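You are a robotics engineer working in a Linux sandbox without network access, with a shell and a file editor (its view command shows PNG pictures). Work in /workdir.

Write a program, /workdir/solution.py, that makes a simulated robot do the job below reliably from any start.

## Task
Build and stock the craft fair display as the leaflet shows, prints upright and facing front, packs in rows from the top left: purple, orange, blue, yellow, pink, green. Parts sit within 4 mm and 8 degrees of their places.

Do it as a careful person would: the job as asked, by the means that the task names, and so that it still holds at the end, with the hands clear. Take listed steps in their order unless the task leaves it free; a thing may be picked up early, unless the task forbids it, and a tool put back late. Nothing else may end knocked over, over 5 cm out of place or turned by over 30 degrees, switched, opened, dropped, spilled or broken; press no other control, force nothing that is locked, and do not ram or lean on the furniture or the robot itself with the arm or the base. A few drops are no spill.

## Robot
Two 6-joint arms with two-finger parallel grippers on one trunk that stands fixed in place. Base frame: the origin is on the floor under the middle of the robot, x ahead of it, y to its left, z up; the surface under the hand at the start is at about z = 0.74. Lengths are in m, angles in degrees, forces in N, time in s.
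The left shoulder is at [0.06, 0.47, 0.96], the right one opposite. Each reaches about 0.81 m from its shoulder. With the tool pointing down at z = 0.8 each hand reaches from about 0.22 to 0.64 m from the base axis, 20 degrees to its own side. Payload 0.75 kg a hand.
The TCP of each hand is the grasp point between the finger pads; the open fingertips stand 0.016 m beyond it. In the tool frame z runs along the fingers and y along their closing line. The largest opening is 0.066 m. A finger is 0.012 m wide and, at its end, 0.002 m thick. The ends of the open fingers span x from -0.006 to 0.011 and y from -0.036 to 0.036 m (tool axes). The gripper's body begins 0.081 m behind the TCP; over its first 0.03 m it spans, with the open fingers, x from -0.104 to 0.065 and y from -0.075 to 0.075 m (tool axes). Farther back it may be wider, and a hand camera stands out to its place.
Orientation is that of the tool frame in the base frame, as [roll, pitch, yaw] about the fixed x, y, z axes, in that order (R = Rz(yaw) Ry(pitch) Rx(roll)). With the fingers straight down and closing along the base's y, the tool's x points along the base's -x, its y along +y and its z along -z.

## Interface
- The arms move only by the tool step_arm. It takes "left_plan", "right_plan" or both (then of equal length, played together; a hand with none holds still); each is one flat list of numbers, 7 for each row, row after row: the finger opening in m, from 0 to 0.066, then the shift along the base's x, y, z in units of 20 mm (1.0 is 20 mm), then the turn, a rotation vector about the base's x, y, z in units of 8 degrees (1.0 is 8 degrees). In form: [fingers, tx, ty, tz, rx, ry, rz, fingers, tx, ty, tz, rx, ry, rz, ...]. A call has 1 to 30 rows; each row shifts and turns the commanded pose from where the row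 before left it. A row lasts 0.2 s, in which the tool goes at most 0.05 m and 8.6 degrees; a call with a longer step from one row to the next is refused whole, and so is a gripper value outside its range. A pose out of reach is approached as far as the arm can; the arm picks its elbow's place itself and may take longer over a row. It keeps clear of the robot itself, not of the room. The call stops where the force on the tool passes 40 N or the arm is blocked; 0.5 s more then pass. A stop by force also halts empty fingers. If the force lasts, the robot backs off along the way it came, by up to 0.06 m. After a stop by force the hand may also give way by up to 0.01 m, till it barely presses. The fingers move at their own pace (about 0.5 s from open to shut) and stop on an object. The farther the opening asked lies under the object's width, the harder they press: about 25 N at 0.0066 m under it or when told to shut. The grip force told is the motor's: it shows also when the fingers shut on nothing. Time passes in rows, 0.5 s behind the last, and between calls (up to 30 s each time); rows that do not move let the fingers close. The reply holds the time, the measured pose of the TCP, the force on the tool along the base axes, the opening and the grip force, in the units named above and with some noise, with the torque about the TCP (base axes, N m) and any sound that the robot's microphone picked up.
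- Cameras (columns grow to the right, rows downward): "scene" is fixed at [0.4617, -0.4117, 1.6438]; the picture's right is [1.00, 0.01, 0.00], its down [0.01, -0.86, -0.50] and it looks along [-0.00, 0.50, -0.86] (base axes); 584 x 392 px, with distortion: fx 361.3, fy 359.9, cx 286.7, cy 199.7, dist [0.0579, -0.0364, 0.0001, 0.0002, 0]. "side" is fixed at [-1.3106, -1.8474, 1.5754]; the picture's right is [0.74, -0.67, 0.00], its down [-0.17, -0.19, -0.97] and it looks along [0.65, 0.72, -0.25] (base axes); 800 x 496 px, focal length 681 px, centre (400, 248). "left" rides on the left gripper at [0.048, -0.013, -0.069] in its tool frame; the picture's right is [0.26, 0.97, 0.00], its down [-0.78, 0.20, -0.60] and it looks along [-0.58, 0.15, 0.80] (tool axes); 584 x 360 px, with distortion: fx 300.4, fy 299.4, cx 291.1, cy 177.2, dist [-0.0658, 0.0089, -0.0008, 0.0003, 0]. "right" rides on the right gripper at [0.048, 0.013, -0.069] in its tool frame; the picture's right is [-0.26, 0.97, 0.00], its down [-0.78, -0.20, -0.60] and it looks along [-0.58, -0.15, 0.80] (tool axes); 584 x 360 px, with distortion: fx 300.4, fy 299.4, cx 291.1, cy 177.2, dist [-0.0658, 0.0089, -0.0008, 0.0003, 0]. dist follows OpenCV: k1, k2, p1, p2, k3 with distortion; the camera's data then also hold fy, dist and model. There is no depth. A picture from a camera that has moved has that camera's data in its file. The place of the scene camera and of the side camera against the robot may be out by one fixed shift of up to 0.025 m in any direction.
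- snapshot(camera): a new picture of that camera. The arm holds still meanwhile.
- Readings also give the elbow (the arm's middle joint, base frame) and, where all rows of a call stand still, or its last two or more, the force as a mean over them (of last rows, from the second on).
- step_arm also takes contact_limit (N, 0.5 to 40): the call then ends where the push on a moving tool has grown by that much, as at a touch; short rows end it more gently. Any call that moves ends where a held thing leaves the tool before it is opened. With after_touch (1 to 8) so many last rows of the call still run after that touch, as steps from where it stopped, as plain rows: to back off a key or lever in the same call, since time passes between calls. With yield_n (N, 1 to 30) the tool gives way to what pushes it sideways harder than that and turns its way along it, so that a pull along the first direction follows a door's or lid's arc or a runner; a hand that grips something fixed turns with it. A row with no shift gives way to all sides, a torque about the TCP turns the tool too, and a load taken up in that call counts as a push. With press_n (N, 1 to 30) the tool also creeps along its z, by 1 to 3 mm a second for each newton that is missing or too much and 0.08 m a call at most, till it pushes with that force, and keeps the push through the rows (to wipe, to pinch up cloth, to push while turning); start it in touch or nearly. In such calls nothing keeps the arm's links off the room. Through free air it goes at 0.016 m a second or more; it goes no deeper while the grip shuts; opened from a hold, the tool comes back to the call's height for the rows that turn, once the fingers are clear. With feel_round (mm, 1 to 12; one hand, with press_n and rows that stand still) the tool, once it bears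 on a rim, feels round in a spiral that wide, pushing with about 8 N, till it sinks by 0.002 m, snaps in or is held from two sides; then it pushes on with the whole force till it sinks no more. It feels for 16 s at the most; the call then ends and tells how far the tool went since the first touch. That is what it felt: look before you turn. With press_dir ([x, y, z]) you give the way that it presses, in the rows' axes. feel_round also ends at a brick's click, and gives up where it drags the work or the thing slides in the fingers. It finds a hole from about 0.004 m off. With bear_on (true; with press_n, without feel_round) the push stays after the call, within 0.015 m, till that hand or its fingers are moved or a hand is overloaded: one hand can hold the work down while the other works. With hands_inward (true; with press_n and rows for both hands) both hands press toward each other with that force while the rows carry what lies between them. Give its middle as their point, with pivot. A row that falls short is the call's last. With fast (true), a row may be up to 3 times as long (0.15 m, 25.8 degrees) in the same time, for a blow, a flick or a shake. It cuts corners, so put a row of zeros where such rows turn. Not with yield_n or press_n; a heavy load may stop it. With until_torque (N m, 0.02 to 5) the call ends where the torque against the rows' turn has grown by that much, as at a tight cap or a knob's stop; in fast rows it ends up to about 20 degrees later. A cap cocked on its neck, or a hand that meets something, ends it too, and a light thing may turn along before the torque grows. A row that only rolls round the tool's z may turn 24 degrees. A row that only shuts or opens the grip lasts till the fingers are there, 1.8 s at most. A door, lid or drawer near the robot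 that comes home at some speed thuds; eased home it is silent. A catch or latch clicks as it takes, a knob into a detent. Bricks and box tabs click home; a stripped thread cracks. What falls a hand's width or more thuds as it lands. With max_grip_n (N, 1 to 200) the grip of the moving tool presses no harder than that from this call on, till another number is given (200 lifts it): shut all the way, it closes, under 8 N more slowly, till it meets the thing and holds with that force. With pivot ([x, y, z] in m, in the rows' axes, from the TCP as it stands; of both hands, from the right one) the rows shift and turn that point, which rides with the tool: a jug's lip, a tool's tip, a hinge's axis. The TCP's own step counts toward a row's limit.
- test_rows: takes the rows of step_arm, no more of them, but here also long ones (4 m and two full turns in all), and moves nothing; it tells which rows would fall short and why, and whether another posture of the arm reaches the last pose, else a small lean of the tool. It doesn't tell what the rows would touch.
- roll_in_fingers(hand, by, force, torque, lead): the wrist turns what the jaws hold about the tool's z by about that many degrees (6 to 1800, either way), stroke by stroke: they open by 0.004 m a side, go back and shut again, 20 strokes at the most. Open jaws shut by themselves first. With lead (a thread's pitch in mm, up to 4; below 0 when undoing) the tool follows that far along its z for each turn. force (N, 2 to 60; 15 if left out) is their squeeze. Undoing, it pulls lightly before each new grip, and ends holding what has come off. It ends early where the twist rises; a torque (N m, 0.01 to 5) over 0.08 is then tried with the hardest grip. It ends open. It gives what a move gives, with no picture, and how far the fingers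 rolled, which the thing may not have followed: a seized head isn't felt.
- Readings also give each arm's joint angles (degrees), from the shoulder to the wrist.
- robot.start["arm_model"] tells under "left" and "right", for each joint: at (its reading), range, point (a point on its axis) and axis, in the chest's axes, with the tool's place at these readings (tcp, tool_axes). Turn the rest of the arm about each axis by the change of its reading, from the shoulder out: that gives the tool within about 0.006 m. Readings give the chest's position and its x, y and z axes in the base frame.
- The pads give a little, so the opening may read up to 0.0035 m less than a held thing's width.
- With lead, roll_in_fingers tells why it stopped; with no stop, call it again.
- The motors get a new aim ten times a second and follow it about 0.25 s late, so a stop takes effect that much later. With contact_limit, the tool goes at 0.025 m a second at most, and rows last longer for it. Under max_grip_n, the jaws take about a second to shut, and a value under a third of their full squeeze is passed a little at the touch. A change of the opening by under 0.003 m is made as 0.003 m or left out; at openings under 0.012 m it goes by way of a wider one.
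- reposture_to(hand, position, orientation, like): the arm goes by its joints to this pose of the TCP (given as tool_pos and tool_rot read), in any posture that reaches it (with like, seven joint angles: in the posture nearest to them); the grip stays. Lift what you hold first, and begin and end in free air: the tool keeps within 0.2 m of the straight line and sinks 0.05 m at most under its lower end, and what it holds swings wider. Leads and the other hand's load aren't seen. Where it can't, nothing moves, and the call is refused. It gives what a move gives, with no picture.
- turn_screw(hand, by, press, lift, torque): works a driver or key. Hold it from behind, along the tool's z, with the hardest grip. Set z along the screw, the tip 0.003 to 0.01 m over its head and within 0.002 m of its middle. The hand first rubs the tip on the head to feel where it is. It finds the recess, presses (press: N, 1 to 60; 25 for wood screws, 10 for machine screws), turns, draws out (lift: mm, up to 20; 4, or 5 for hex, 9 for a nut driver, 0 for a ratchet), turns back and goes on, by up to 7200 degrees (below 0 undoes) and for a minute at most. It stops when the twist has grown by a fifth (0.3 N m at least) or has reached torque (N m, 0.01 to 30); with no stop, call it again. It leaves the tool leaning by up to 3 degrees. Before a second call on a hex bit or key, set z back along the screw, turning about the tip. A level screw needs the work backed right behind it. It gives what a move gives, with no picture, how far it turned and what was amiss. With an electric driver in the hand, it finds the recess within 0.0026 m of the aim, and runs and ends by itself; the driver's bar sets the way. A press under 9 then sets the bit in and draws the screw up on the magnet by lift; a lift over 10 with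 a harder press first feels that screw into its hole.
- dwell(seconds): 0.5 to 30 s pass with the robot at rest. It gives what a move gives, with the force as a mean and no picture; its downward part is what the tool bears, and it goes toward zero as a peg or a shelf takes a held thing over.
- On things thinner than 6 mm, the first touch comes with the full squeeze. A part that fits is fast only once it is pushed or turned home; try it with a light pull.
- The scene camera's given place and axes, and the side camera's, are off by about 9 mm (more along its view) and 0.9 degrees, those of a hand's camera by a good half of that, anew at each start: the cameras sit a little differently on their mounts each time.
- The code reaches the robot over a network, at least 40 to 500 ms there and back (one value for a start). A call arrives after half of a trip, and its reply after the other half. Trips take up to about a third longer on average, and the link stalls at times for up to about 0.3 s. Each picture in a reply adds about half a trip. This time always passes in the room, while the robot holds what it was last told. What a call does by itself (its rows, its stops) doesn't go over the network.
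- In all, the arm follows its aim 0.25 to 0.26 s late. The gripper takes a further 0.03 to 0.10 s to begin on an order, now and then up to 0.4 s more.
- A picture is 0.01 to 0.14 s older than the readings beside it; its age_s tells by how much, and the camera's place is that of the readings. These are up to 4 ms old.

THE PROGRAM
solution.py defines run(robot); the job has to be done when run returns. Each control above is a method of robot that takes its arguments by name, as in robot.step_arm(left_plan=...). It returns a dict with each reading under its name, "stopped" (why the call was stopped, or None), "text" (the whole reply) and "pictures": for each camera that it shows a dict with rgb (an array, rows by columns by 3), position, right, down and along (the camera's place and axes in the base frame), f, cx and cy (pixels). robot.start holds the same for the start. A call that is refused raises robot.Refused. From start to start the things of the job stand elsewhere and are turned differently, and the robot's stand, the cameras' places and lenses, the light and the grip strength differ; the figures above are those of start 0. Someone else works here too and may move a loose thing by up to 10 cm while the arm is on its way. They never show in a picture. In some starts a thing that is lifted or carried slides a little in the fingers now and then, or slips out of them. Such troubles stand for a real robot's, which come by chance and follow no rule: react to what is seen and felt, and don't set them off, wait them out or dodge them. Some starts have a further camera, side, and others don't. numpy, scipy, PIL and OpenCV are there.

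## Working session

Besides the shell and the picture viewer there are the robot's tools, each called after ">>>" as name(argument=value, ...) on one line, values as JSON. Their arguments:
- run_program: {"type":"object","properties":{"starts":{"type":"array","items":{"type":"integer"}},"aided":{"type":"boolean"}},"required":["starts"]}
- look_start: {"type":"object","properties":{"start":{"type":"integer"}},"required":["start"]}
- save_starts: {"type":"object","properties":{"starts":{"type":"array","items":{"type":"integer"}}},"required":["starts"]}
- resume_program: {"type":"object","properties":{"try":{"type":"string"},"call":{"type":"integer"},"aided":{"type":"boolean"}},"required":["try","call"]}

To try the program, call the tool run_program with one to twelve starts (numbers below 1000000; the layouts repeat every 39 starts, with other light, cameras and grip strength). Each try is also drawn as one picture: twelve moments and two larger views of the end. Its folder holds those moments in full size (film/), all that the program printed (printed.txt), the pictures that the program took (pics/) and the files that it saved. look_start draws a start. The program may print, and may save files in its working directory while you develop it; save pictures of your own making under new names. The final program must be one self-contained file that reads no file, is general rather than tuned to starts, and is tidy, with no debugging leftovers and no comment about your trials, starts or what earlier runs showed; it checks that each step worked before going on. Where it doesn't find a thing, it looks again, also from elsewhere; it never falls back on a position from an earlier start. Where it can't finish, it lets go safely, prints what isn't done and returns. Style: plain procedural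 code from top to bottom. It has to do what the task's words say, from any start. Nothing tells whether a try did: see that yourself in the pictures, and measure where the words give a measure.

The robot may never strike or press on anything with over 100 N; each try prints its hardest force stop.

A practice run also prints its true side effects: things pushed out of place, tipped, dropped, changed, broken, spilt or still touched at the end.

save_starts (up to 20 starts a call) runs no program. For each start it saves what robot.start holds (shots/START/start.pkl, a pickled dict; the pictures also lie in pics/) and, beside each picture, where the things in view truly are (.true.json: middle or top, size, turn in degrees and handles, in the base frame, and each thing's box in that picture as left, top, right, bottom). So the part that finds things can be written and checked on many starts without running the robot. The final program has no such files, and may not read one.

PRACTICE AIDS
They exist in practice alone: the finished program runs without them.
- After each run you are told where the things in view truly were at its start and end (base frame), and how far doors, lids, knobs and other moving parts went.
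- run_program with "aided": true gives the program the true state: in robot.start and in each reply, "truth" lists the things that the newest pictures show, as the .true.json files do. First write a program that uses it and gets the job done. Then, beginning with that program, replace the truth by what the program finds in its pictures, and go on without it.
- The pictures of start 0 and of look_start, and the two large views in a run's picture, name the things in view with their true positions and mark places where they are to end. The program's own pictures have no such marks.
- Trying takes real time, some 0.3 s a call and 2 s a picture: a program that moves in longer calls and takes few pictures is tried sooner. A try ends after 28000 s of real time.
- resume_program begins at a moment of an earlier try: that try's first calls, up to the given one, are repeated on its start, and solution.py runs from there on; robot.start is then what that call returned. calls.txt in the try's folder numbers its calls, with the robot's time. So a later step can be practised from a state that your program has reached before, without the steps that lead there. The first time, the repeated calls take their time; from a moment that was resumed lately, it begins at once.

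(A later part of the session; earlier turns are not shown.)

```bash
cd /workdir; cat src/60_look.py
```

```text
# ---------------------------------------------------------------- looking

DOUBT = {'stored': [0.6, 0.6, 0.3, 1.5, 1.5, 0.8], 'placed': [1, 1, 0.8, 2, 2, 1], 'loose': [3, 3, 1.5, 2, 2, 2.5],
         'held': [4, 0.8, 4, 1.5, 4, 1.5]}


class Setback(Exception):
    """A step did not come off; the job looks afresh and tries again."""


def on_table(world):
    return [p for p in world.parts if p.state in ('stored', 'loose', 'placed')]


def finger_items(chain, width):
    return [item(finger_shape(k), chain + [node(frame(Y * k * width / 2))], 'finger') for k in (-1, 1)]


def table_items(world, chain=()):
    return ([item(shape, chain, name) for name, shape in world.fixtures.items()]
            + [item(p.kind.shape, [*chain, *p.chain], p.name) for p in on_table(world)])


def arm_items(world, looking=None):
    items = []
    for arm in world.arms:
        items += finger_items([arm.node], arm.width)
        items += [item(shape, [node(F)], 'arm') for shape, F in zip(link_shapes(), arm_frames(arm, arm.q))]
        if arm is not looking:
            items.append(item(palm_shape(arm.side), [arm.node], 'arm'))
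        if arm.part:
            items.append(item(arm.part.kind.shape, arm.part.chain, arm.part.name))
    return items


def frozen(view, items):
    """The view with its camera, and these items, held as they are now."""
    return Bag(rgb=view.rgb, lens=view.lens, chain=[node(chain_frame(view.chain))],
               arms=[item(it.shape, [node(chain_frame(it.chain))], 'arm') for it in items])


def known_names(world):
    return set(world.fixtures) | {p.name for p in world.parts if p.state in ('stored', 'placed')}


def doubt(n, sigma, level=False):
    """Give a node a fresh prior about where it is now; with level, sigma is along the board's axes."""
    axes = carry_over(frame(R=n.T[:3, :3])) if level else np.eye(6)
    n.T0, n.cov = n.T, axes @ np.diag(np.square(sigma)) @ axes.T


def share_found(m, names):
    """The share of the named things' visible edge that the pictures bear out, and how much of it is visible."""
    rows = np.isin(m.name, list(names)) & ~m.faint if m else np.zeros(0, bool)
    return (m.found[rows].mean() if rows.any() else 0), rows.sum()


def evidence(m, part):
    """How much more of the part's edge is borne out than would be by chance."""
    return (m.found - np.where(m.faint, 0.35, 0.5))[m.name == part.name].sum() if m else -np.inf


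def sees(m, part, least=0.6):
    share, amount = share_found(m, [part.name])
    return share > least and amount >= 12


def refutes(m, part):
    share, amount = share_found(m, [part.name])
    return share < (0.45 if part.state == 'loose' else 0.35) and amount >= 25


def hand_view(world, arm):
    picture = world.robot.snapshot(camera=arm.name)['pictures'][arm.name]
    camera = read_camera(picture)
    arm.stated_mounts.append(to_six(inv(arm.reading) @ camera))
    take_pose(arm, camera @ inv(from_six(np.median(arm.stated_mounts, 0))))
    arm.plan = [arm.q]
    return make_view(picture, [arm.node, arm.mount])


def seek(views, part, tools, known, tries):
    """Search for the part near where it is thought to be, and farther off if it isn't plainly there."""
    free, best = [*tools, part.node], None
    first, cov = [n.T for n in free], part.node.cov
    for widen in (1, 2.5):
        for n, T in zip(free, first):
            n.T = T
        part.node.cov = cov * widen ** 2
        m = fit(views, free, known | {part.name}, int(tries * widen), 3, tools)
        if best is None or evidence(m, part) > evidence(best[0], part) + 8:
            best = m, [n.T for n in free], part.node.cov
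        if sees(m, part, 0.8) or tries < 100:
            break
    for n, T in zip(free, best[1]):
        n.T = T
    part.node.cov = best[2]


def tell_way(views, part, tools, known):
    """Try the ways round in which the part looks nearly the same, and keep the one that the pictures bear out."""
    last, free = part.chain[-1], [*tools, part.node]
    first, trials = [(n.T, n.T0) for n in [last, *free]], []
    for way in [np.eye(4), *part.kind.lookalikes]:
        for n, (T, T0) in zip([last, *free], first):
            n.T, n.T0 = T, T0
        last.T, last.T0 = last.T @ way, last.T0 @ way
        worth = evidence(fit(views, free, known | {part.name}, 0), part) - 6 * len(trials[:1])
        trials.append((worth, [(n.T, n.T0) for n in [last, *free]]))
    best = max(trials, key=lambda trial: trial[0])
    for n, (T, T0) in zip([last, *free], best[1]):
        n.T, n.T0 = T, T0


def look(world, arms, parts=(), tries=30, touching=()):
    """Take a picture with each arm, and fit these arms and the parts to it, the first part most thoroughly.
    Gives the measurement, or None if the pictures don't show what is known to be there."""
    views = [hand_view(world, arm) for arm in arms]
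    for view, arm in zip(views, arms):
        view.items = table_items(world) + arm_items(world, arm)
    for p in parts:
        doubt(p.node, DOUBT[p.state], level=p.state != 'held')
    carriers = [arm for arm in world.arms if any(arm is a for a in arms) or any(arm.part is p for p in parts)]
    for arm in carriers:
        doubt_tool(arm)
        if any(arm is a for a in touching):
            arm.node.cov = arm.node.cov + np.diag(np.square(spread(1.5, 0.4)))
    tools, names = [arm.node for arm in carriers], {p.name for p in parts}
    known, free = known_names(world) - names, tools + [p.node for p in parts]
    fit(views, tools, known, tries, 2)
    for p in reversed(parts):
        seek(views, p, tools, known, 200 if p is parts[0] else 30)
    if parts and parts[0].kind.lookalikes:
        tell_way(views, parts[0], tools, known)
    m = fit(views, free, known | names | {p.name for p in on_table(world)}, 0)
    share, amount = share_found(m, known)
    if m is None or (share < 0.55 and amount > 40):
        for n in free:
            n.T, n.post = n.T0, n.cov
        return None
    for arm in carriers:
        if all(arm is not a for a in touching):
            learn_errors(arm)
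    m.views = [frozen(view, arm_items(world, arm)) for view, arm in zip(views, arms)]
    return m


def calibrate_cameras(world):
    """Find how each hand's camera sits, from the outline of its fingers against the bright room."""
    views = {arm.name: [] for arm in world.arms}
    for k, (bend, opening) in enumerate([(45, 66), (45, 36), (25, 66), (60, 50), (30, 30), (70, 66)]):
        for arm in world.arms:
            set_opening(arm, opening)
            follow(arm, [arm.q, np.r_[PARKED[:4], bend, 25 * (k // 2)]])
        play(world)
        sure = k > 0
        for arm in world.arms:
            view = hand_view(world, arm)
            view.chain, view.items = [arm.mount], finger_items([], arm.width)
            views[arm.name].append(view)
            if k > 0:
                arm.mount.T = arm.mount.T0
                m = fit(views[arm.name], [arm.mount], tries=200, rounds=4)
                sure &= m is not None and m.found.mean() > 0.5 and np.sqrt(np.diag(m.cov)[:3]).max() < 0.7
        if sure:
            return


# ---------------------------------------------------------------- finding the board and the loose parts

MAT_HEIGHT = 748
CELL, FIELD = 3.0, ((-260, 280), (-570, 570))


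def cells(x, y, step):
    return np.stack(np.meshgrid(np.arange(*x, step), np.arange(*y, step), 0.0, indexing='ij'), -1)[:, :, 0]


def survey_view(view):
    """Note for each second pixel which known item it shows, and how far off that is."""
    h, w = view.rgb.shape[:2]
    pixels = np.stack(np.meshgrid(np.arange(0, w, 2), np.arange(0, h, 2)), -1)
    depth, which = cast(view, pixel_rays(view, pixels))
    view.depth = cv2.erode(np.minimum(depth, 1e4).astype(np.float32).reshape(pixels.shape[:2]), np.ones((3, 3)))
    view.shows = np.array([it.name for it in view.items] + [''])[which].reshape(pixels.shape[:2])
    return view


def laid_out(view, points):
    """The colours at a grid of points, and which of them are in plain view."""
    local = put(inv(chain_frame(view.chain)), points)
    pixels = project(view, local).astype(np.float32)
    depth = cv2.remap(view.depth, pixels / 2, None, cv2.INTER_NEAREST)
    return colours_at(view, pixels), in_picture(view, pixels) & (local[..., 2] > 20) & (local[..., 2] < depth + 6)


def peaks(score, count, apart):
    """The rows and columns of the highest peaks of a map."""
    tops = np.argwhere(score >= cv2.dilate(score, np.ones((apart, apart))))
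    return tops[np.argsort(-score[tuple(tops.T)])[:count]]


def scene_view(world, picture):
    """A picture of the scene camera, in the robot's frame."""
    for arm in world.arms:
        place_arm(arm, arm.shoulder)
    return frozen(make_view(picture, [node(read_camera(picture))]), arm_items(world))


def find_board(world, views):
    """Find the mat and the base in the scene camera's pictures, and tell the arms where they stand."""
    step, stated, total, count = 5, chain_frame(views[0].chain), 0, 1e-6
    area, patch = cells((50, 900), (-650, 850), step) + MAT_HEIGHT * Z, cells((-250, 250), (-500, 500), step)
    for view in views:
        view.items = view.arms
        survey_view(view)
        colours, plain = laid_out(view, area)
        bright = colours.mean(2) / np.percentile(colours.mean(2)[plain], 75)
        total, count = total + (np.clip(bright, 0.3, 0.8) - 0.55) * plain, count + plain
    yaws, matches = np.arange(-12, 13, 3), []
    for yaw in yaws:
        local = patch @ turn(Z, yaw)
        off_mat, off_base = box_distance(world.fixtures['mat'], local - Z), box_distance(world.fixtures['base'], local + Z)
        pattern = np.where(off_mat > 0, 1.0 * (off_mat < 30), -0.5) + 1.5 * (off_base == 0)
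        matches.append(cv2.matchTemplate((total / count).astype(np.float32), pattern.astype(np.float32), cv2.TM_CCORR))
    best = 0.5, None
    for i, j in peaks(np.max(matches, 0), 4, 9):
        yaw = yaws[np.array(matches)[:, i, j].argmax()]
        board = node(frame(area[i, j] - patch[0, 0], turn(Z, yaw)), [20, 20, 20, 0.8, 0.8, 2])
        for view in views:
            view.items = view.arms + table_items(world, [board])
        share = share_found(fit(views, [board], known_names(world), 300, 4), ['mat', 'base'])[0]
        if share > best[0]:
            best = share, board.T
        if share > 0.75:
            break
    if best[1] is None:
        return False
    R = turn(Z, to_six(best[1])[5])
    board = frame((stated[:3, 3] - R @ put(inv(best[1]), stated[:3, 3])) * [1, 1, 0] + MAT_HEIGHT * Z, R)
    for arm in world.arms:
        place_arm(arm, inv(board) @ arm.shoulder)
    return True


def furnish(world, views):
    for view in views:
        view.items = table_items(world) + view.arms


def ground_under(world, points):
    """The height of the table, the mat or the base under the points."""
    over = [box_distance(world.fixtures[name], points * [1, 1, 0] + z * Z) == 0 for name, z in (('base', 1), ('mat', -1))]
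    return np.select(over, [14, 0], -8)


def hue_and_strength(view, colours):
    """Hue in degrees and strength of colours, as they would be in white light."""
    white = np.median(view.rgb[::2, ::2][view.shows == 'table'], 0) if (view.shows == 'table').sum() > 200 else np.ones(3)
    hsv = cv2.cvtColor((colours / white * white.mean()).reshape(-1, 1, 3).astype(np.float32), cv2.COLOR_RGB2HSV)
    hsv = hsv.reshape(colours.shape)
    return hsv[..., 0], hsv[..., 1] * np.clip((hsv[..., 2] - 50) / 40, 0, 1)


def likeness(view, colours, hue):
    found, strength = hue_and_strength(view, colours)
    return np.exp(-(((found - hue + 180) % 360 - 180) / 22) ** 2) * np.clip(strength / 0.3, 0, 1) ** 2


def colour_votes(views, part):
    """How much of each of the packs' colours the part shows."""
    votes = np.full(len(PACK_HUES), 0.1)
    for view in views:
        colours = view.rgb[::2, ::2][view.shows == part.name]
        if len(colours):
            votes += [likeness(view, colours, hue).sum() for hue in PACK_HUES.values()]
    return votes / votes.sum()


def outline_guesses(world, views, kind, rest, count):
    """Poses at which the pictures show an outline like that of the part's top, when it lies turned by rest."""
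    low = put(rest, np.vstack(kind.shape.solids))[:, 2].min()
    rest = raised(rest, -low)
    rest[:2, 3] -= put(rest, kind.shape.centre)[:2]
    points, along = put(rest, kind.shape.p), kind.shape.along @ rest[:3, :3].T
    top = (points[:, 2] > points[:, 2].max() - 0.5) & (np.abs(along[:, 2]) < 0.1)
    area = cells(*FIELD, CELL)
    area[..., 2] = ground_under(world, area)
    total, weight = 0, 1.0
    for view in views:
        colours, plain = laid_out(view, area + points[:, 2].max() * Z)
        gx, gy = (cv2.Sobel(np.log(colours + 40), cv2.CV_32F, *d) / 4 for d in ((0, 1), (1, 0)))
        slope = ((gx + 1j * gy) ** 2).mean(2)
        plain = cv2.erode(plain.astype(np.uint8), np.ones((3, 3)))
        total, weight = total + plain * slope / (np.abs(slope) + 0.1 ** 2), weight + plain
    field = cv2.GaussianBlur(np.dstack([(total / weight).real, (total / weight).imag]).astype(np.float32), (0, 0), 0.8)
    half, yaws, matches = int(kind.shape.radius / CELL) + 2, np.arange(0, 360, 2.0), []
    field = cv2.copyMakeBorder(field, *[half] * 4, cv2.BORDER_CONSTANT)
    for R in turn(Z, yaws):
        across = -((along[top] @ R.T) @ [1, 1j, 0]) ** 2
        pattern = np.zeros((2 * half + 1, 2 * half + 1, 2), np.float32)
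        np.add.at(pattern, tuple(np.round((points[top] @ R.T)[:, :2] / CELL + half).astype(int).T), np.c_[across.real, across.imag])
        matches.append(cv2.matchTemplate(field, pattern, cv2.TM_CCORR))
    best, way = np.max(matches, 0), np.argmax(matches, 0)
    return [frame(area[i, j], turn(Z, yaws[way[i, j]])) @ rest for i, j in peaks(best, count, 7)]


def spray_guesses(world, views, kind, rest, count):
    """Poses at which the pictures show purple where the spray's collar and cap would be."""
    rest = raised(rest, -put(rest, corners((-17, 17), (-17, 17), (0, 58)))[:, 2].min())
    rest[:2, 3] -= put(rest, 84 * Z)[:2]
    area = cells(*FIELD, CELL)
    area[..., 2] = ground_under(world, area)
    total, weight = 0, 2.0
    for view, height in itertools.product(views, (70, 76, 92)):
        points = area + put(rest, height * Z)
        colours, plain = laid_out(view, points)
        pixels = project(view, put(inv(chain_frame(view.chain)), points)).astype(np.float32)
        bare = cv2.remap(np.isin(view.shows, [*world.fixtures, '']).astype(np.uint8), pixels / 2, None, cv2.INTER_NEAREST)
        total, weight = total + likeness(view, colours, PACK_HUES['purple']) * plain * bare, weight + plain * bare
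    score = cv2.GaussianBlur((total / weight).astype(np.float32), (0, 0), 2.5)
    return [frame(area[i, j], R) @ rest for i, j in peaks(score, count, 9) if score[i, j] > 0.08
            for R in turn(Z, np.arange(0, 360, 22.5))]


def try_pose(world, views, part, pose, state='loose'):
    """Fit the part to the views from a guess. Gives the evidence for it, whether that suffices, and the pose."""
    set_down(part, pose, state)
    half = part.kind.shape.half
    doubt(part.node, np.r_[4, 4, 4, np.clip(230 / np.sqrt(half @ half - half ** 2), 2, 12)] if state == 'loose' else DOUBT[state])
    furnish(world, views)
    m = fit(views, [part.node], {part.name}, 40)
    part.state = 'missing'
    return evidence(m, part), sees(m, part, 0.65) and evidence(m, part) > 12, part.node.T, state


def stands_free(world, part, pose):
    """Whether the part could lie at this pose without going through anything else."""
    points, middle = put(raised(pose, 5), part.kind.cloud.bundles), put(pose, part.kind.shape.centre)
    return (all(distance_to(shape, put(inv(T), points)).min() > -2.5 for shape, T in standing(world, part))
            and all(length(put(pose_of(p), p.kind.shape.centre) - middle) > 12 for p in on_table(world) if p.kind is part.kind))


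def find_parts(world, views, jobs):
    """Search the views for the missing parts."""
    for sort, kind in world.kinds.items():
        missing = [p for p in world.parts if p.sort == sort and p.state == 'missing']
        for part in list(missing):
            places = [job for job in jobs if job.sort == sort and not job.part] + [part.home] * bool(part.home)
            for place in places if part.home else ():
                _, enough, pose, state = try_pose(world, views, part, place.goal, place.state)
                if enough and stands_free(world, part, pose):
                    set_down(part, pose, state)
                    missing = [p for p in missing if p is not part]
                    break
        for rests in kind.rests:
            if not missing:
                break
            furnish(world, views)
            for view in views:
                survey_view(view)
            search, count = (spray_guesses, 2) if sort == 'spray' else (outline_guesses, 3 + 2 * len(missing))
            guesses = [pose for rest in rests for pose in search(world, views, kind, rest, count)]
            found = [try_pose(world, views, missing[0], pose) for pose in guesses if stands_free(world, missing[0], pose)]
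            for _, enough, pose, state in sorted(found, key=lambda f: -f[0]):
                if missing and enough and stands_free(world, missing[0], pose):
                    set_down(missing.pop(0), pose, state)
```

```bash
cd /workdir; cat src/70_plan.py
```

```text
# ---------------------------------------------------------------- planning: room, routes and views

MARGIN, BACK, HOVER = 24, 38, 18
PARKED = np.array([12, -15, 100, 0, 85, 0.0])


def pose_of(part):
    return chain_frame(part.chain)


def in_hand(arm):
    return chain_frame(arm.part.chain[1:])


def other_arm(world, arm):
    return world.arms[arm is world.arms[0]]


def finger_gap(arm):
    return int(round(arm.grip_width if arm.part else arm.opening))


def standing(world, but=None):
    """Everything that stands on the table, as obstacles."""
    parts = [p for p in on_table(world) if p is not but]
    return [(shape, np.eye(4)) for shape in [*world.fixtures.values(), *world.room]] + \
        [(p.kind.bulk, pose_of(p)) for p in parts] + [(world.stand, world.arms[0].first_base @ inv(world.arms[0].shoulder))]


def arm_bodies(arm, q, opening=None):
    """The shapes of an arm and of what it holds, with their clouds and their frames at q."""
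    upper, fore, tool = arm_frames(arm, q)
    shapes = [hand_shape(arm.side, finger_gap(arm) if opening is None else opening), *link_shapes()]
    bodies = [(shape, shape.cloud, F) for shape, F in zip(shapes, (tool, upper, fore))]
    if arm.part:
        bodies.append((arm.part.kind.bulk, arm.part.kind.cloud, tool @ in_hand(arm)))
    return bodies


def swept_by(arm, postures):
    return [(shape, F) for shape, _, frames in arm_bodies(arm, np.array(postures)) for F in frames]


def room_for(arm, q, obstacles, most=MARGIN, opening=None):
    room = np.full(len(q), float(most))
    for _, cloud, frames in arm_bodies(arm, q, opening):
        close_in(room, cloud, frames, obstacles)
    return room


def posture_cost(q):
    """The price of a nearly stretched elbow or a nearly straight wrist; inf beyond the joints' limits."""
    cost = (np.maximum(48 - q[..., 2], 0) / 14) ** 2 + (np.maximum(32 - q[..., 4], 0) / 10) ** 2
    return np.where(((q > LOW) & (q < HIGH)).all(-1), cost, np.inf)


def room_cost(room):
    return np.where(room > 2.5, (12 / np.maximum(room, 1)) ** 2, np.inf)


def swing_cost(q, r):
    return np.abs((q - r) * [2, 2, 1.5, 1, 1, 1]).max(-1) / 100


def joint_line(arm, a, b):
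    """Postures from a to b, with the rows that it takes to get to each."""
    path = np.linspace(a, b, int(np.abs((b - a) * [7, 7, 5, 2, 2, 1]).max() / 9) + 2)
    tool = tool_at(arm, path)
    far, angle = gap(tool[:-1], tool[1:])
    rows = np.maximum.reduce([far / 40, angle / 7.6, np.abs(np.diff(path, axis=0)).max(1) / 9])
    return path, np.r_[0, np.cumsum(rows + 1e-6)]


def escapes(arm, q):
    """Postures next to q that lead away from the table."""
    tool = tool_at(arm, q)
    moved = joints_for(arm, np.array([raised(tool, 45), raised(tool, 100), raised(drawn_back(tool, 50), 15)]))
    options = np.vstack([moved, q - np.outer([7, 14, 24], np.eye(6)[1])])
    return [q] + list(options[np.isfinite(posture_cost(options)) & (np.abs(options - q).max(1) < 50)])


def find_route(arm, goal, obstacles):
    """The quickest route found that keeps its distance, with the most that it falls short of that distance."""
    start, rng = arm.plan[-1], np.random.default_rng(0)
    ends = np.array([start, goal])
    end_tools, end_room = tool_at(arm, ends), room_for(arm, ends, obstacles)
    checked = {}

    def shortfall(a, b):
        key = (*a, *b)
        if key not in checked:
            path = joint_line(arm, a, b)[0]
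            far, angle = zip(*(gap(T, tool_at(arm, path)) for T in end_tools))
            wanted = (end_room[:, None] - 1.5 + 0.2 * (np.array(far) + np.array(angle))).min(0)
            checked[key] = (np.minimum(wanted, MARGIN) - room_for(arm, path, obstacles)).max()
        return checked[key]

    def duration(route):
        return swing_cost(np.array(route[:-1]), np.array(route[1:])).sum()

    pairs = list(itertools.product(escapes(arm, start), escapes(arm, goal)))
    detours = np.clip((start + goal) / 2 + rng.normal([-8, -20, 10, 0, 0, 0], [15, 15, 15, 20, 20, 20], (12, 6)), LOW, HIGH)
    plain = sorted(([start, a, b, goal] for a, b in pairs), key=duration)
    roundabout = sorted(([start, a, c, b, goal] for a, b in pairs for c in detours), key=duration)
    best = None, np.inf
    for route in plain + roundabout:
        short = -np.inf
        for k in np.argsort([np.abs(b - a).max() for a, b in zip(route, route[1:])]):
            if short < best[1]:
                short = max(short, shortfall(route[k], route[k + 1]))
        if short < best[1]:
            best = route, short
        if best[1] <= 0 or len(checked) > (160 if best[1] > 4 else 70):
            break
    return best


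def follow(arm, route):
    """Queue a route, slower at its ends and bends."""
    for a, b in zip(route, route[1:]):
        path, rows = joint_line(arm, a, b)
        if rows[-1] > 0.01:
            pace = np.ones(int(np.ceil(rows[-1] + 1.2)))
            pace[0], pace[-1] = 0.5, 0.3
            at = np.cumsum(pace) / pace.sum() * rows[-1]
            add_rows(arm, np.array([np.interp(at, rows, joint) for joint in path.T]).T)


def make_way(world, arm, bodies, refuge):
    """Queue a move of the arm toward the posture refuge, till it is well clear of the bodies."""
    tool = tool_at(arm, arm.plan[-1])
    options = np.vstack([joints_for(arm, np.array([raised(tool, 70), raised(drawn_back(tool, 70), 60)])),
                         np.linspace(escapes(arm, arm.plan[-1])[-1], PARKED, 7)])
    options = options[np.isfinite(posture_cost(options))] if refuge is None else refuge[None]
    clear = np.flatnonzero(room_for(arm, options, bodies + standing(world), MARGIN + 20) >= MARGIN + 20 * (refuge is None))
    travel(world, arm, options[clear[0]] if len(clear) else PARKED)


def travel(world, arm, goal, then=(), refuge=None):
    """Queue a safe move to the posture goal, with the other arm clear of it and of the postures in then."""
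    other, table = other_arm(world, arm), standing(world)
    if len(then) and room_for(arm, np.array([goal, *then]), swept_by(other, other.plan[-1:])).min() < MARGIN:
        make_way(world, other, swept_by(arm, [arm.plan[-1], goal, *then]), refuge)
    route, short = find_route(arm, goal, table + swept_by(other, other.plan[len(arm.plan) - 1:-1:2] + other.plan[-1:]))
    if short > 0 and len(other.rows) > len(arm.rows):
        pause(arm, len(other.rows) - len(arm.rows))
        route, short = find_route(arm, goal, table + swept_by(other, other.plan[-1:]))
    if short > 3 and len(then) and not other.part and np.abs(other.plan[-1] - PARKED).max() > 5:
        travel(world, other, PARKED)
        return travel(world, arm, goal)
    if short > MARGIN - 10:
        raise Setback(f'no free way for the {arm.name} arm')
    pause(other, max(len(arm.rows) - len(other.rows), 0) * bool(other.rows))
    follow(arm, route)


def stand_by(arm, T, obstacles):
    """A pose near T that has room for the errors of a quick move, and from which the way to T is straight."""
    ways = unit([Z, Z - 0.4 * X, Z - X, Z + 0.4 * X, Z - T[:3, 2]])
    steps = np.arange(0, 85, 12.0)
    poses = frame(ways[:, None] * steps[:, None]) @ T
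    q = joints_for(arm, poses.reshape(-1, 4, 4))
    room = np.where(np.isfinite(posture_cost(q)), room_for(arm, q, obstacles, MARGIN - 2), -9).reshape(len(ways), -1)
    usable = np.cumprod(room > room[:, :1] - 1, 1)
    return poses[np.unravel_index(np.argmax(usable * (100 + room - 0.08 * steps)), room.shape)]


def hidden(eye, points, obstacles):
    blocked = np.zeros(len(points), bool)
    for shape, T in obstacles:
        local = inv(T)
        blocked |= ray_hits(shape, put(local, eye), (points - eye) @ local[:3, :3].T) < 1
    return blocked


def past_fingers(arm, points):
    """Which points, given in the frame of the arm's camera, lie in its picture and clear of its open fingers."""
    rays, eye = cells((-0.95, 0.96), (-0.55, 0.56), 0.025) + Z, arm.mount.T
    clear = ~hidden(put(eye, 12 * Z), put(eye, 300 * rays.reshape(-1, 3)), [(hand_shape(arm.side, WIDE_OPEN), np.eye(4))])
    clear = np.pad(clear.reshape(rays.shape[:2]), 1)
    index = np.round((points[..., :2] / np.maximum(points[..., 2:], 1) - rays[0, 0, :2]) / 0.025).astype(int) + 1
    index = np.clip(index, 0, np.array(clear.shape) - 1)
    return clear[index[..., 0], index[..., 1]]


def find_view(world, arm, points, near, far, others, slope=(15, 80), wish=0.7):
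    """A posture from which the arm's camera sees the points, clear of the table's things and of the others;
    None if there is none. wish is what the sight is worth against the way there."""
    rng, count = np.random.default_rng(world.effort), 5000
    down, heading, distance = np.radians(rng.uniform(*slope, count)), rng.uniform(-2.2, 2.2, count), rng.uniform(near, far, count)
    sight = np.c_[np.cos(down) * np.cos(heading), np.cos(down) * np.sin(heading), -np.sin(down)]
    right = unit(np.cross(sight, rng.normal(size=(count, 3))))
    targets = points.mean(0) + rng.normal(size=(count, 3)) * points.std(0) / 2
    cameras = frame(targets - sight * distance[:, None], np.stack([right, np.cross(sight, right), sight], -1)) @ spin(0, 9)
    q = joints_for(arm, cameras @ inv(arm.mount.T))
    cost = 0.5 * posture_cost(q) + 1.2 * swing_cost(q, arm.plan[-1]) + distance / 100
    cameras, q, cost = (v[np.isfinite(cost)] for v in (cameras, q, cost))
    framed = past_fingers(arm, put(inv(cameras), points))
    chosen = np.argsort(cost + wish / (framed.mean(1) + 0.02) ** 1.5)[:250]
    obstacles = standing(world) + others
    chosen = chosen[room_for(arm, q[chosen], obstacles, MARGIN + 6, WIDE_OPEN) >= MARGIN + 6][:40]
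    for k in chosen:
        cost[k] += wish / ((framed[k] & ~hidden(cameras[k, :3, 3], points, obstacles)).mean() + 0.02) ** 1.5
    return q[chosen[cost[chosen].argmin()]] if len(chosen) else None


# ---------------------------------------------------------------- planning: grips and handovers

HANDOVER_COST = 7


def some_grips(grips, rows):
    return Bag(T=grips.T[rows], width=grips.width[rows], cost=grips.cost[rows])


def held_grip(arm):
    return Bag(T=inv(in_hand(arm))[None], width=np.array([arm.grip_width]), cost=np.zeros(1))


def grip_costs(kind, grips):
    """The price of a grip by itself: far from the part's middle, its weight has a long lever."""
    return grips.cost + (length(put(grips.T, PAD) - kind.shape.centre) / 60) ** 2


def station_costs(arm, kind, grips, pose, lift, obstacles):
    """The price of taking or leaving the part at pose with each grip, and the posture there."""
    T = pose @ grips.T
    stops = np.stack([T, drawn_back(T, 12), drawn_back(T, 25), drawn_back(T, BACK), raised(T, lift / 2), raised(T, lift)])
    q = joints_for(arm, stops[[0, 3, 5]])
    lever = (np.cross(put(pose, kind.shape.centre) - put(T, PAD), Z) * T[:, :3, 1]).sum(1)
    looking_up = np.maximum((T @ arm.mount.T)[:, 2, 2] + 0.5, 0)
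    cost = posture_cost(q).max(0) + (lever / 30) ** 2 + 3 * looking_up + swing_cost(q[0], PARKED) / 2
    cost[np.abs(q - q[0]).max((0, 2)) > 40] = np.inf
    for width in np.unique(grips.width):
        rows = np.flatnonzero(np.isfinite(cost) & (grips.width == width))
        room = np.full(len(rows), 14.0)
        for k, stop in enumerate(stops[:, rows]):
            close_in(room, hand_shape(arm.side, opening_for(width) if k < 4 else int(width)).cloud, stop, obstacles)
        close_in(room, link_shapes()[1].cloud, arm_frames(arm, q[0, rows])[1], obstacles)
        cost[rows] += room_cost(room)
    return cost, q[0]


def hands_room(giver, given, taken):
    """The room between the two hands for each pair of grips, as one comes in and the other leaves."""
    room = np.full(len(given.T), 16.0)
    for a, b in set(zip(given.width, taken.width)):
        rows = np.flatnonzero((given.width == a) & (taken.width == b))
        part = room[rows]
        for leave, come in [(0, 0), (0, 19), (19, 0), (0, BACK), (BACK, 0)]:
            frames = inv(drawn_back(given.T[rows], leave)) @ drawn_back(taken.T[rows], come)
            close_in(part, hand_shape(-giver.side, opening_for(b)).cloud, frames,
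                     [(hand_shape(giver.side, opening_for(a)), np.eye(4))])
        room[rows] = part
    return room


def best_pairs(giver, given, before, taken, after, limit, count=4):
    """The cheapest pairs of grips that fit on the part together, as (price, giver's grip, taker's grip)."""
    i, j = np.flatnonzero(before < limit), np.flatnonzero(after < limit)
    i, j = np.repeat(i, len(j)), np.tile(j, len(i))
    spine = np.array([(3, 0, 10), (0, 0, -10), (0, 0, -30), (0, 0, -50), (0, 0, -85), (0, 60, -85), (0, -60, -85),
                      (50, 0, -80), (-85, 0, -115), (0, 0, -140)])
    girth = np.array([8, 13, 20, 26, 22, 18, 18, 10, 20, 38])
    order = np.argsort(before[i] + after[j], kind='stable')
    pairs = []
    for first in range(0, min(len(order), 60000), 1500):
        a, b = i[order[first:first + 1500]], j[order[first:first + 1500]]
        if before[a[0]] + after[b[0]] + 1 > limit:
            break
        apart = length(put(given.T[a], spine)[:, :, None] - put(taken.T[b], spine)[:, None]) - girth - girth[:, None]
        likely = apart.min((1, 2)) > np.where(np.maximum(given.width[a], taken.width[b]) > 30, -8, 4)
        a, b = a[likely], b[likely]
        price = before[a] + after[b] + 1.5 * room_cost(hands_room(giver, some_grips(given, a), some_grips(taken, b)))
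        pairs = sorted(pairs + [p for p in zip(price, a, b) if p[0] < limit])[:count]
        if len(pairs) == count:
            limit = pairs[-1][0]
    return pairs


def find_meeting(world, giver, given, taken, near, onward, part):
    """Where in the air the part can change hands: its pose, or None. near and onward are the two arms'
    postures before and after; given and taken are single grips."""
    taker, rng, count = other_arm(world, giver), np.random.default_rng(world.effort), 3000
    between = (giver.base[:3, 3] + taker.base[:3, 3]) / 2
    middles = np.c_[rng.uniform(-150, -30, count), between[1] + rng.uniform(-110, 110, count), rng.uniform(150, 290, count)]
    swings = rng.normal(size=(count, 3)) * rng.uniform(10, 80, (count, 1))
    R = Rotation.from_rotvec(swings, degrees=True).as_matrix() @ (tool_at(giver, near) @ inv(given.T[0]))[:3, :3]
    poses = frame(middles, R) @ frame(-part.kind.shape.centre)
    stops = [joints_for(arm, np.stack([poses @ g.T, drawn_back(poses @ g.T, BACK + 15)])) for arm, g in ((giver, given), (taker, taken))]
    cost = 2 * (swing_cost(stops[0][0], near) + swing_cost(stops[1][0], onward)) + swing_cost(stops[1][0], taker.q)
    for q in stops:
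        cost += 2 * posture_cost(q - [0, 0, 12, 0, 8, 0]).max(0) + np.where(np.abs(q[1] - q[0]).max(1) < 30, 0, np.inf)
    chosen = np.argsort(cost)[:150]
    chosen = chosen[np.isfinite(cost[chosen])]
    room, table = np.full(len(chosen), MARGIN + 6.0), standing(world, part)
    close_in(room, part.kind.cloud, poses[chosen], table)
    for arm, q, grip in zip((giver, taker), stops, (given, taken)):
        for k in (0, 1):
            close_in(room, hand_shape(arm.side, opening_for(grip.width[0])).cloud, tool_at(arm, q[k, chosen]), table)
    for k in chosen[room >= MARGIN + 6][:20]:
        bodies = [arm_bodies(arm, q[:, k], 20)[:3] for arm, q in zip((giver, taker), stops)]
        spare = np.full(2, float(MARGIN))
        for mine, theirs in (bodies, bodies[::-1]):
            for _, cloud, frames in mine:
                close_in(spare, cloud, frames, [(shape, F[0]) for shape, _, F in theirs[1:]])
        if spare.min() >= MARGIN:
            return poses[k]
    return None


def ends_for(world, part, goal, lift, obstacles):
    """For each arm, the price of leaving the part at its goal with each grip, the way round and the posture."""
    ends = {}
    for arm in world.arms:
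        found = [station_costs(arm, part.kind, part.kind.grips, goal @ spin(2, t), lift, obstacles) for t in part.kind.turns]
        cost, q = (np.array(column) for column in zip(*found))
        way, rows = cost.argmin(0), np.arange(cost.shape[1])
        ends[arm.name] = Bag(cost=cost[way, rows] + grip_costs(part.kind, part.kind.grips), q=q[way, rows])
    return ends


def plan_from(world, part, arm, grips, before, postures, ends, limit, twice=False):
    """The cheapest way on from one of the grips by a handover, or by two, as a plan; None if there is none."""
    taker, all_grips = other_arm(world, arm), part.kind.grips
    after, onward = ends[taker.name].cost, ends[taker.name].q
    if twice:
        between, after = grip_costs(part.kind, all_grips), np.full(len(after), np.inf)
        firsts = best_pairs(arm, grips, before, all_grips, between, limit, 300)
        usable = np.where(np.isin(np.arange(len(after)), [b for _, _, b in firsts]), between, np.inf)
        for price, a, _ in reversed(best_pairs(taker, all_grips, usable, all_grips, ends[arm.name].cost, limit, 12)):
            after[a] = price + HANDOVER_COST
        onward = np.tile(PARKED, (len(after), 1))
    for price, a, b in best_pairs(arm, grips, before, all_grips, after, limit - HANDOVER_COST, 8):
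        given, taken = some_grips(grips, [a]), some_grips(all_grips, [b])
        pose = find_meeting(world, arm, given, taken, postures[a], onward[b], part)
        if pose is not None:
            return Bag(cost=price + HANDOVER_COST, part=part, arm=arm, grip=given, taken=taken, meeting=pose)
    return None


def lift_for(part):
    return (part.kind.depth if part.state == 'placed' else 12 * (part.state == 'stored')) + HOVER + 6


def plan_pick(world, parts, ends, limit=90):
    """The cheapest of the parts to bring to the goal, with the arm and the grip to take it by."""
    best, starts = None, []
    for part, arm in itertools.product(parts, world.arms):
        grips = part.kind.grips
        cost, q = station_costs(arm, part.kind, grips, pose_of(part), lift_for(part), standing(world, part))
        starts.append((part, arm, cost + grip_costs(part.kind, grips), q))
        total = cost + ends[arm.name].cost + swing_cost(q, ends[arm.name].q)
        if total.min() < limit:
            limit = total.min()
            best = Bag(cost=limit, part=part, arm=arm, grip=some_grips(grips, [total.argmin()]), taken=None)
    for twice in (False, True):
        for part, arm, cost, q in sorted(starts, key=lambda s: s[2].min()):
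            if cost.min() + HANDOVER_COST * (1 + 3 * twice) < limit:
                plan = plan_from(world, part, arm, part.kind.grips, cost, q, ends, limit, twice)
                if plan:
                    best, limit = plan, plan.cost
    return best
```

```bash
cd /workdir; cat src/80_skill.py src/90_run.py
```

```text
# ---------------------------------------------------------------- handling

def move(world, touching=()):
    """Play the queued rows. A stop or a lost part is a setback."""
    stopped = play(world, touching)
    for arm in world.arms:
        if arm.part and arm.width < 0.5 * arm.held_width:
            part, arm.grip_width = let_go(arm, 'missing'), None
            raise Setback(f'the {part.name} has slipped out')
    if stopped:
        raise Setback(f'stopped: {stopped}')


def take_hold(arm, part, grip):
    """Note that the part rides on the arm now; the pads have centred it and set it square to them."""
    nominal = inv(grip.T[0] @ frame(PAD))
    slip = to_six(inv(arm.node.T @ frame(PAD)) @ pose_of(part) @ inv(nominal)) * [1, 0, 1, 0, 1, 0]
    part.node, part.state = node(from_six(slip)), 'held'
    part.chain = [arm.node, node(frame(PAD)), part.node, node(nominal)]
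    arm.part, arm.held_width = part, arm.width


def let_go(arm, state):
    part, arm.part = arm.part, None
    set_down(part, pose_of(part), state)
    return part


def stand_off(arm, T, width, obstacles, least=BACK):
    """How far behind the grip T the hand is clear, and whether its fingers can open wide there."""
    backs = np.arange(BACK, 115, 12.0)
    q = joints_for(arm, np.array([drawn_back(T, back) for back in backs]))
    narrow, wide = (room_for(arm, q, obstacles, 18, opening) for opening in (opening_for(width), WIDE_OPEN))
    usable = np.cumprod(np.r_[True, (np.isfinite(posture_cost(q)) & (narrow > 2.5))[1:]])
    k = np.argmax(usable * (100 + narrow + 4 * (wide > 14) - 0.06 * np.abs(backs - least)))
    return backs[k], WIDE_OPEN if wide[k] > 14 else opening_for(width)


def go_empty(world, arm, goal, opening, then=()):
    """Queue a move of an empty hand; its fingers open further only at the end."""
    arm.opening = min(arm.opening, opening)
    travel(world, arm, goal, then)
    arm.opening = opening
    for row in arm.rows[-2:]:
        row[0] = opening / 1000
    pause(arm, 1)


def close_on(world, arm, part, grip):
    """Put the open fingers round the part and shut them. Tells whether they have stopped on it."""
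    T, width = pose_of(part) @ grip.T[0], grip.width[0]
    tips = corners((-5, 10), (0,), (-5, 16))
    arm.grip_width = width
    set_opening(arm, opening_for(width), 1)
    glide(arm, drawn_back(T, 27))
    move(world)
    line_up(world, arm, drawn_back(T, 27), tips, T[:3, :3], [3, min(2.5, (arm.opening - width) / 4), 6], 3)
    glide(arm, T, 8)
    move(world)
    line_up(world, arm, T, tips, T[:3, :3], [2, 1.2, 2], 2)
    set_opening(arm, 0, 2)
    move(world, [arm])
    return -4 < arm.width - width < 3 and arm.width > 0.8


def back_off(world, arm):
    """Open the fingers and draw them straight back till they are clear."""
    width, other, arm.grip_width = arm.grip_width, other_arm(world, arm), None
    set_opening(arm, opening_for(width), 2)
    move(world, [arm])
    back = stand_off(arm, arm.node.T, width, standing(world) + swept_by(other, [other.q]))[0]
    glide(arm, drawn_back(arm.node.T, back), 12)
    move(world)


def pick_up(world, plan):
    arm, part, grip = plan.arm, plan.part, plan.grip
    T, lift = pose_of(part) @ grip.T[0], lift_for(part)
    back, opening = stand_off(arm, T, grip.width[0], standing(world), BACK + 12)
    go_empty(world, arm, joints_for(arm, drawn_back(T, back)), opening, [joints_for(arm, T)])
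    move(world)
    was, m = pose_of(part), look(world, [arm], [part])
    if not sees(m, part):
        set_down(part, was, part.state)
        raise Setback(f'the {part.name} is not seen where it was')
    if any(refutes(m, p) for p in on_table(world) if p.state == 'loose'):
        raise Setback('something has been moved')
    cost = station_costs(arm, part.kind, grip, pose_of(part), lift, standing(world, part))[0][0]
    if gap(was, pose_of(part))[1] > 30 or cost > 3 * plan.cost + 20:
        raise Setback(f'the {part.name} needs another grip')
    if part.state != 'placed':
        part.home = Bag(goal=pose_of(part), state=part.state, rests_on=[])
    if not close_on(world, arm, part, grip):
        raise Setback(f'the grip on the {part.name} has missed')
    take_hold(arm, part, grip)
    glide(arm, raised(arm.node.T, lift), 8)
    move(world)


def hand_over(world, plan):
    giver, taker, part, grip = plan.arm, other_arm(world, plan.arm), plan.part, plan.taken
    T, meeting = plan.meeting @ grip.T[0], joints_for(giver, plan.meeting @ inv(in_hand(giver)))
    back, opening = stand_off(taker, T, grip.width[0], standing(world) + swept_by(giver, [meeting]), BACK + 24)
    travel(world, giver, meeting, [meeting])
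    go_empty(world, taker, joints_for(taker, drawn_back(T, back)), opening)
    move(world)
    if not sees(look(world, [taker, giver], [part]), part):
        raise Setback(f'the {part.name} is not seen in the hand')
    if gap(plan.meeting, pose_of(part))[1] > 30 or hands_room(giver, held_grip(giver), grip)[0] < 2:
        raise Setback(f'the {part.name} has slid too far to be handed over')
    if not close_on(world, taker, part, grip):
        raise Setback(f'the other hand has missed the {part.name}')
    let_go(giver, 'held')
    take_hold(taker, part, grip)
    back_off(world, giver)


def aim_of(job):
    """The job's goal, shifted as far as what it rests on stands off its own place."""
    shifts = [np.zeros(3)] * (not job.rests_on)
    for under in job.rests_on:
        point, half = job.goal[:3, 3].copy(), under.part.kind.shape.half[1]
        point[1] = np.clip(point[1], *around(under.goal[1, 3], half))
        shifts.append(put(pose_of(under.part) @ inv(under.goal), point) - point)
    return frame(np.mean(shifts, 0) * [1, 1, 0]) @ job.goal


def way_round(part, goal):
    """Of the part's equal ways round, the pose that is nearest to the goal."""
    return min((pose_of(part) @ spin(2, t) for t in part.kind.turns), key=lambda T: gap(T, goal)[1])


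def in_place(part, job):
    points, T = np.vstack([part.kind.seat, part.kind.shape.centre]), way_round(part, job.goal)
    return length(put(T, points) - put(job.goal, points)).max() < 3.8 and gap(T, job.goal)[1] < 7


def watch_post(world, watcher, points, others):
    """A posture from which an empty hand's camera sees the points."""
    for near, far in [(130, 230), (230, 380)]:
        q = find_view(world, watcher, points, near, far, others)
        if q is not None:
            return q
    raise Setback('no place to look from')


def put_in(world, arm, job, way):
    """Lower the held part into its place while the other hand watches, let go, and look how it sits."""
    part, kind, watcher = arm.part, arm.part.kind, other_arm(world, arm)
    supports = [under.part for under in job.rests_on]
    gates = [0] if job.state == 'loose' else kind.gates

    def tool_for(height):
        return raised(aim_of(job), height) @ spin(2, way) @ inv(in_hand(arm))

    def observe(touching=()):
        was, m = pose_of(part), look(world, [watcher, arm], [part] + supports, touching=touching)
        if gap(was, pose_of(part))[1] > 30:
            raise Setback(f'the {part.name} is held another way round')
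        if not touching and any(refutes(m, p) for p in supports):
            raise Setback(f'what the {part.name} is to rest on is not in its place')
        return sees(m, part, 0.55)

    def miss():
        return put(pose_of(part) @ spin(2, -way), kind.seat) - put(aim_of(job), kind.seat)

    def lower(T, touching=()):
        glide(arm, T, 4)
        move(world, touching)

    def pass_gate(gate):
        nudge = np.zeros(3)
        for radius in (0, 0, 1.5, 0, 2.5):
            T = frame(nudge) @ tool_for(max(gate - 7, -2.5))
            if radius:
                add_rows(arm, joints_for(arm, frame(radius * turn(Z, np.arange(1, 9) * 60.0) @ X) @ T))
            lower(T, [arm])
            if miss()[:, 2].mean() < max(gate - 4, 1.8):
                return True
            nudge = np.clip(nudge - 0.8 * miss().mean(0) * [1, 1, 0], -3, 3)
        return False

    above = tool_for(gates[0] + HOVER)
    poses = [stand_by(arm, above, standing(world)), above, tool_for(0), drawn_back(tool_for(0), BACK)]
    stops = list(joints_for(arm, np.array(poses)))
    points = put(raised(job.goal, gates[0] + 4), np.vstack([kind.seat, kind.shape.centre]))
    post = watch_post(world, watcher, points, swept_by(arm, stops))
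    travel(world, arm, stops[0], stops, post)
    go_empty(world, watcher, post, WIDE_OPEN)
    move(world)
    for attempt in range(4):
        if not observe():
            raise Setback(f'the {part.name} is not seen in the hand')
        glide(arm, tool_for(gates[0] + HOVER), 10)
        lower(tool_for(gates[0] + 11))
        for k in range(4):
            lower(tool_for(gates[0] + 5 - min(k, 1)))
            if np.abs(miss()[:, :2]).max() < 0.9 + 0.3 * k:
                break
        if all(pass_gate(gate) for gate in gates) and miss()[:, 2].mean() > 1.8:
            lower(tool_for(-2), [arm])
        if observe([arm]) and miss()[:, 2].max() < max(gates[-1] - 4, 2.2) and np.abs(miss()[:, :2]).max() < 4.5:
            break
        glide(arm, raised(arm.node.T, gates[0] + HOVER - miss()[:, 2].min()), 8)
        move(world)
    else:
        raise Setback(f'the {part.name} does not go in')
    if miss()[:, 2].min() > 2.5:
        lower(tool_for(-1), [arm])
    let_go(arm, job.state)
    set_down(part, way_round(part, job.goal), job.state)
    back_off(world, arm)
    m = look(world, [watcher, arm], [part] + supports)
    if not sees(m, part, 0.55) or not in_place(part, job):
        raise Setback(f'the {part.name} does not sit right')


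def get_clear(world):
    """After a setback: take open fingers off what they are round, and lift what is held clear of the rest."""
    for arm in world.arms:
        arm.rows, arm.plan = [], [arm.q]
    for arm in world.arms:
        if arm.grip_width and not arm.part:
            back_off(world, arm)
    for arm in world.arms:
        if arm.part:
            lifts, room = np.arange(0, 70, 6.0), np.full(12, 10.0)
            close_in(room, arm.part.kind.cloud, frame(lifts[:, None] * Z) @ pose_of(arm.part), standing(world))
            if room.argmax():
                glide(arm, raised(arm.node.T, lifts[room.argmax()] + 6), 8)
                move(world)


# ---------------------------------------------------------------- the job

MOST_STEPS, MOST_SETBACKS = 80, 7


def make_part(world, kind, name, pose=None):
    part = Bag(kind=world.kinds[kind], sort=kind, name=name, state='missing', node=node(np.eye(4)), job=None, colour=None, home=None)
    part.chain = [part.node]
    if pose is not None:
        set_down(part, pose, 'stored')
        part.home = Bag(goal=pose, state='stored', rests_on=[])
    return part


def set_down(part, pose, state):
    part.node, part.state = node(pose), state
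    part.chain = [part.node]


def make_world(robot):
    world = Bag(robot=robot, fixtures=fixture_shapes(), kinds=part_kinds(), effort=0,
                room=room_shapes(), stand=block((-300, 190), (-600, 600), (600, 838), DARK),
                arms=[make_arm(robot.start, 'left', -1), make_arm(robot.start, 'right', 1)])
    world.parts = [make_part(world, 'side', f'side {k + 1}', frame(p)) for k, p in enumerate(RACKS)]
    world.parts += [make_part(world, 'pack', f'pack {k + 1}', frame(p)) for k, p in enumerate(PACK_HOLDERS)]
    world.parts += [make_part(world, 'shelf', f'shelf {k + 1}') for k in range(3)]
    world.parts += [make_part(world, 'sign', 'sign', frame(SIGN_HOLDER)), make_part(world, 'spray', 'spray'),
                    make_part(world, 'tag', 'tag', frame(TAG_HOLDER))]
    return world


def make_jobs():
    """The leaflet's steps, in its order."""
    def job(name, sort, goal, rests_on=(), colour=None):
        return Bag(name=name, sort=sort, goal=goal, rests_on=list(rests_on), colour=colour, state='placed', part=None, setbacks=0)

    sides = [job(f'{name} side', 'side', frame((0, y, 3))) for name, y in zip(('left', 'right'), SIDE_SLOTS)]
    shelves = [job(f'{name} shelf', 'shelf', frame((x, 0, z - NOTCH_DEPTH)), sides)
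               for name, (x, z) in zip(('bottom', 'middle', 'top'), STEPS)]
    packs = []
    for k, colour in enumerate(PACK_HUES):
        shelf = shelves[2 - k // 2]
        slot = shelf.goal @ frame((0, 40 - 80 * (k % 2), SHELF_HEIGHT - PACK_DEPTH))
        packs.append(job(f'{colour} pack', 'pack', slot, [shelf], colour))
    return [*sides, *shelves, job('sign', 'sign', frame(SIGN_SLOT), sides), *packs,
            job('tester spray', 'spray', frame(POCKET, turn(Z, -90))), job('price tag', 'tag', frame(TAG_SLOT))]


def plan_held(world, arm, job, ends):
    """How the held part gets to its goal: straight from this hand, with its way round, or by a handover."""
    part, grip = arm.part, held_grip(arm)
    costs = [station_costs(arm, part.kind, grip, job.goal @ spin(2, t), part.kind.depth + HOVER, standing(world))[0][0]
             for t in part.kind.turns]
    limit = min(min(costs), 90)
    plan = Bag(taken=None, way=part.kind.turns[np.argmin(costs)]) if min(costs) < 90 else None
    for twice in (False, True):
        if limit > ends[arm.name].cost.min() + 3 * HANDOVER_COST * (1 + twice) or plan is None:
            found = plan_from(world, part, arm, grip, np.zeros(1), arm.q[None], ends, limit, twice)
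            if found:
                plan, limit = found, found.cost
    if plan is None:
        raise Setback(f'no way to bring the {part.name} to its place')
    return plan


def holder(world):
    return next((arm for arm in world.arms if arm.part), None)


def ends_of(world, part, job):
    return ends_for(world, part, job.goal, part.kind.depth + HOVER, standing(world, part))


def bring(world, job, ends):
    """Bring the held part to the job's goal, from hand to hand if need be."""
    for _ in range(4):
        plan = plan_held(world, holder(world), job, ends)
        if not plan.taken:
            return put_in(world, holder(world), job, plan.way)
        hand_over(world, plan)
    raise Setback('no grip reaches the place')


def put_back(world):
    part = holder(world).part
    bring(world, part.home, ends_of(world, part, part.home))


def do_job(world, job):
    def suits(part):
        return part.sort == job.sort and part.colour == job.colour and not part.job

    if holder(world) and (not suits(holder(world).part) or job.setbacks % 4 == 3):
        put_back(world)
    parts = [holder(world).part] if holder(world) else [p for p in on_table(world) if suits(p)]
    if not parts:
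        raise Setback('the part is not found')
    parts = [p for p in parts if gap(way_round(p, job.goal), job.goal)[0] < 25] or parts
    ends = ends_of(world, parts[0], job)
    if not holder(world):
        plan = plan_pick(world, parts, ends)
        if plan is None:
            raise Setback('no way to take the part')
        pick_up(world, plan)
        if plan.taken:
            hand_over(world, plan)
    part = holder(world).part
    bring(world, job, ends)
    job.part, part.job = part, job


def overview(world, views, times, reach=0, tries=30):
    """Add views from above till each spot of the mat, and as far as reach around it, is in so many of them."""
    spots = cells((-205 - reach / 5, 160 + reach * 0.7), (-450 - reach, 460 + reach), 28)
    spots[..., 2] = ground_under(world, spots) + 20
    for step in range(5):
        furnish(world, views)
        short = (np.full(spots.shape[:2], times) - sum(laid_out(survey_view(view), spots)[1] for view in views)).clip(0)
        short *= np.all([distance_to(shape, put(inv(T), spots)) > 12 for shape, T in standing(world)[3:]], 0)
        arms = []
        for arm in world.arms:
            points = np.repeat(spots.reshape(-1, 3), (short * (spots[..., 1] * arm.side < 0)).ravel(), 0)
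            other, world.effort = other_arm(world, arm), world.effort + 1
            if len(points) > 5 * times or (tries > 100 and len(arm.fixes) < 3):
                points = points if len(points) else spots.reshape(-1, 3)
                q = find_view(world, arm, points[::1 + len(points) // 200], 330, 450, swept_by(other, other.plan[-1:]), (50, 90), 3)
                if q is not None:
                    go_empty(world, arm, q, WIDE_OPEN)
                    arms.append(arm)
        if not arms:
            break
        move(world)
        for arm in arms:
            m = look(world, [arm], tries=tries)
            views += m.views if m else []
    return views


def get_bearings(world):
    """Learn how the cameras sit and where the arms stand at the board. Gives views of the whole table."""
    scenes = [scene_view(world, world.robot.start['pictures']['scene'])]
    calibrate_cameras(world)
    for attempt in range(4):
        scenes.append(scene_view(world, world.robot.snapshot(camera='scene')['pictures']['scene']))
        if find_board(world, scenes):
            views = overview(world, [], 2, tries=400)
            if all(len(arm.fixes) >= 2 for arm in world.arms):
                return views
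        for arm in world.arms:
            follow(arm, [arm.q, PARKED - [25, 15 + 8 * attempt, 0, 0, 0, 0]])
        move(world)
    raise Setback('the board is not found')


def review(world, jobs, views):
    """Check the parts on the table against the views, and which of the jobs are done."""
    for part in on_table(world):
        was, state = pose_of(part), part.state
        doubt(part.node, DOUBT[state], level=True)
        furnish(world, views)
        m = fit(views, [part.node], {part.name}, 30)
        if not sees(m, part):
            set_down(part, was, 'missing' if refutes(m, part) else state)
        part.job = None
    for job in jobs:
        fitting = [p for p in on_table(world) if p.sort == job.sort and p.colour == job.colour and in_place(p, job)]
        job.part = fitting[0] if fitting else None
        if job.part:
            set_down(job.part, way_round(job.part, job.goal), 'placed')
            job.part.job = job


def tell_colours(world, views):
    packs = [p for p in on_table(world) if p.sort == 'pack' and p.state != 'placed']
    taken = [p.colour for p in world.parts if p.sort == 'pack' and p.state in ('placed', 'held')]
    furnish(world, views)
    for view in views:
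        survey_view(view)
    votes = np.array([colour_votes(views, p) for p in packs]).reshape(-1, len(PACK_HUES))
    for i, j in zip(*linear_sum_assignment(votes - 9 * np.isin(list(PACK_HUES), taken), maximize=True)):
        packs[i].colour = list(PACK_HUES)[j]


def take_stock(world, jobs, views=None):
    """Look over the whole table, and from further places for as long as a part is missing."""
    views = views or overview(world, [], 1)
    for times in (2, 3, None):
        review(world, jobs, views)
        find_parts(world, views, jobs)
        tell_colours(world, views)
        if times is None or all(p.state != 'missing' for p in world.parts):
            return review(world, jobs, views)
        overview(world, views, times, 100)


def build(world, jobs):
    take_stock(world, jobs, get_bearings(world))
    stale = False
    for _ in range(MOST_STEPS):
        job = next((job for job in jobs if not job.part), None)
        try:
            if stale or job is None:
                get_clear(world)
                if not holder(world):
                    take_stock(world, jobs)
                stale = False
                if all(job.part for job in jobs):
                    return
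            elif job.setbacks >= MOST_SETBACKS or any(j.part and any(job is under for under in j.rests_on) for j in jobs):
                return
            else:
                world.effort = job.setbacks
                do_job(world, job)
        except Setback as setback:
            print(f'{job.name if job else "last check"}: {setback}')
            stale, world.effort = True, world.effort + 1
            if job:
                job.setbacks += 1


def withdraw(world):
    """Put down what is still held, and take the hands clear of the table."""
    for world.effort in range(3):
        try:
            get_clear(world)
            if holder(world):
                put_back(world)
            for arm in world.arms:
                travel(world, arm, PARKED)
            return move(world)
        except Setback as setback:
            print(f'withdrawing: {setback}')


def run(robot):
    world, jobs = make_world(robot), make_jobs()
    try:
        build(world, jobs)
    except Setback as setback:
        print(setback)
    withdraw(world)
    undone = [job.name for job in jobs if not job.part]
    print('Not done: ' + ', '.join(undone) if undone else 'The display is built and stocked.')
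```

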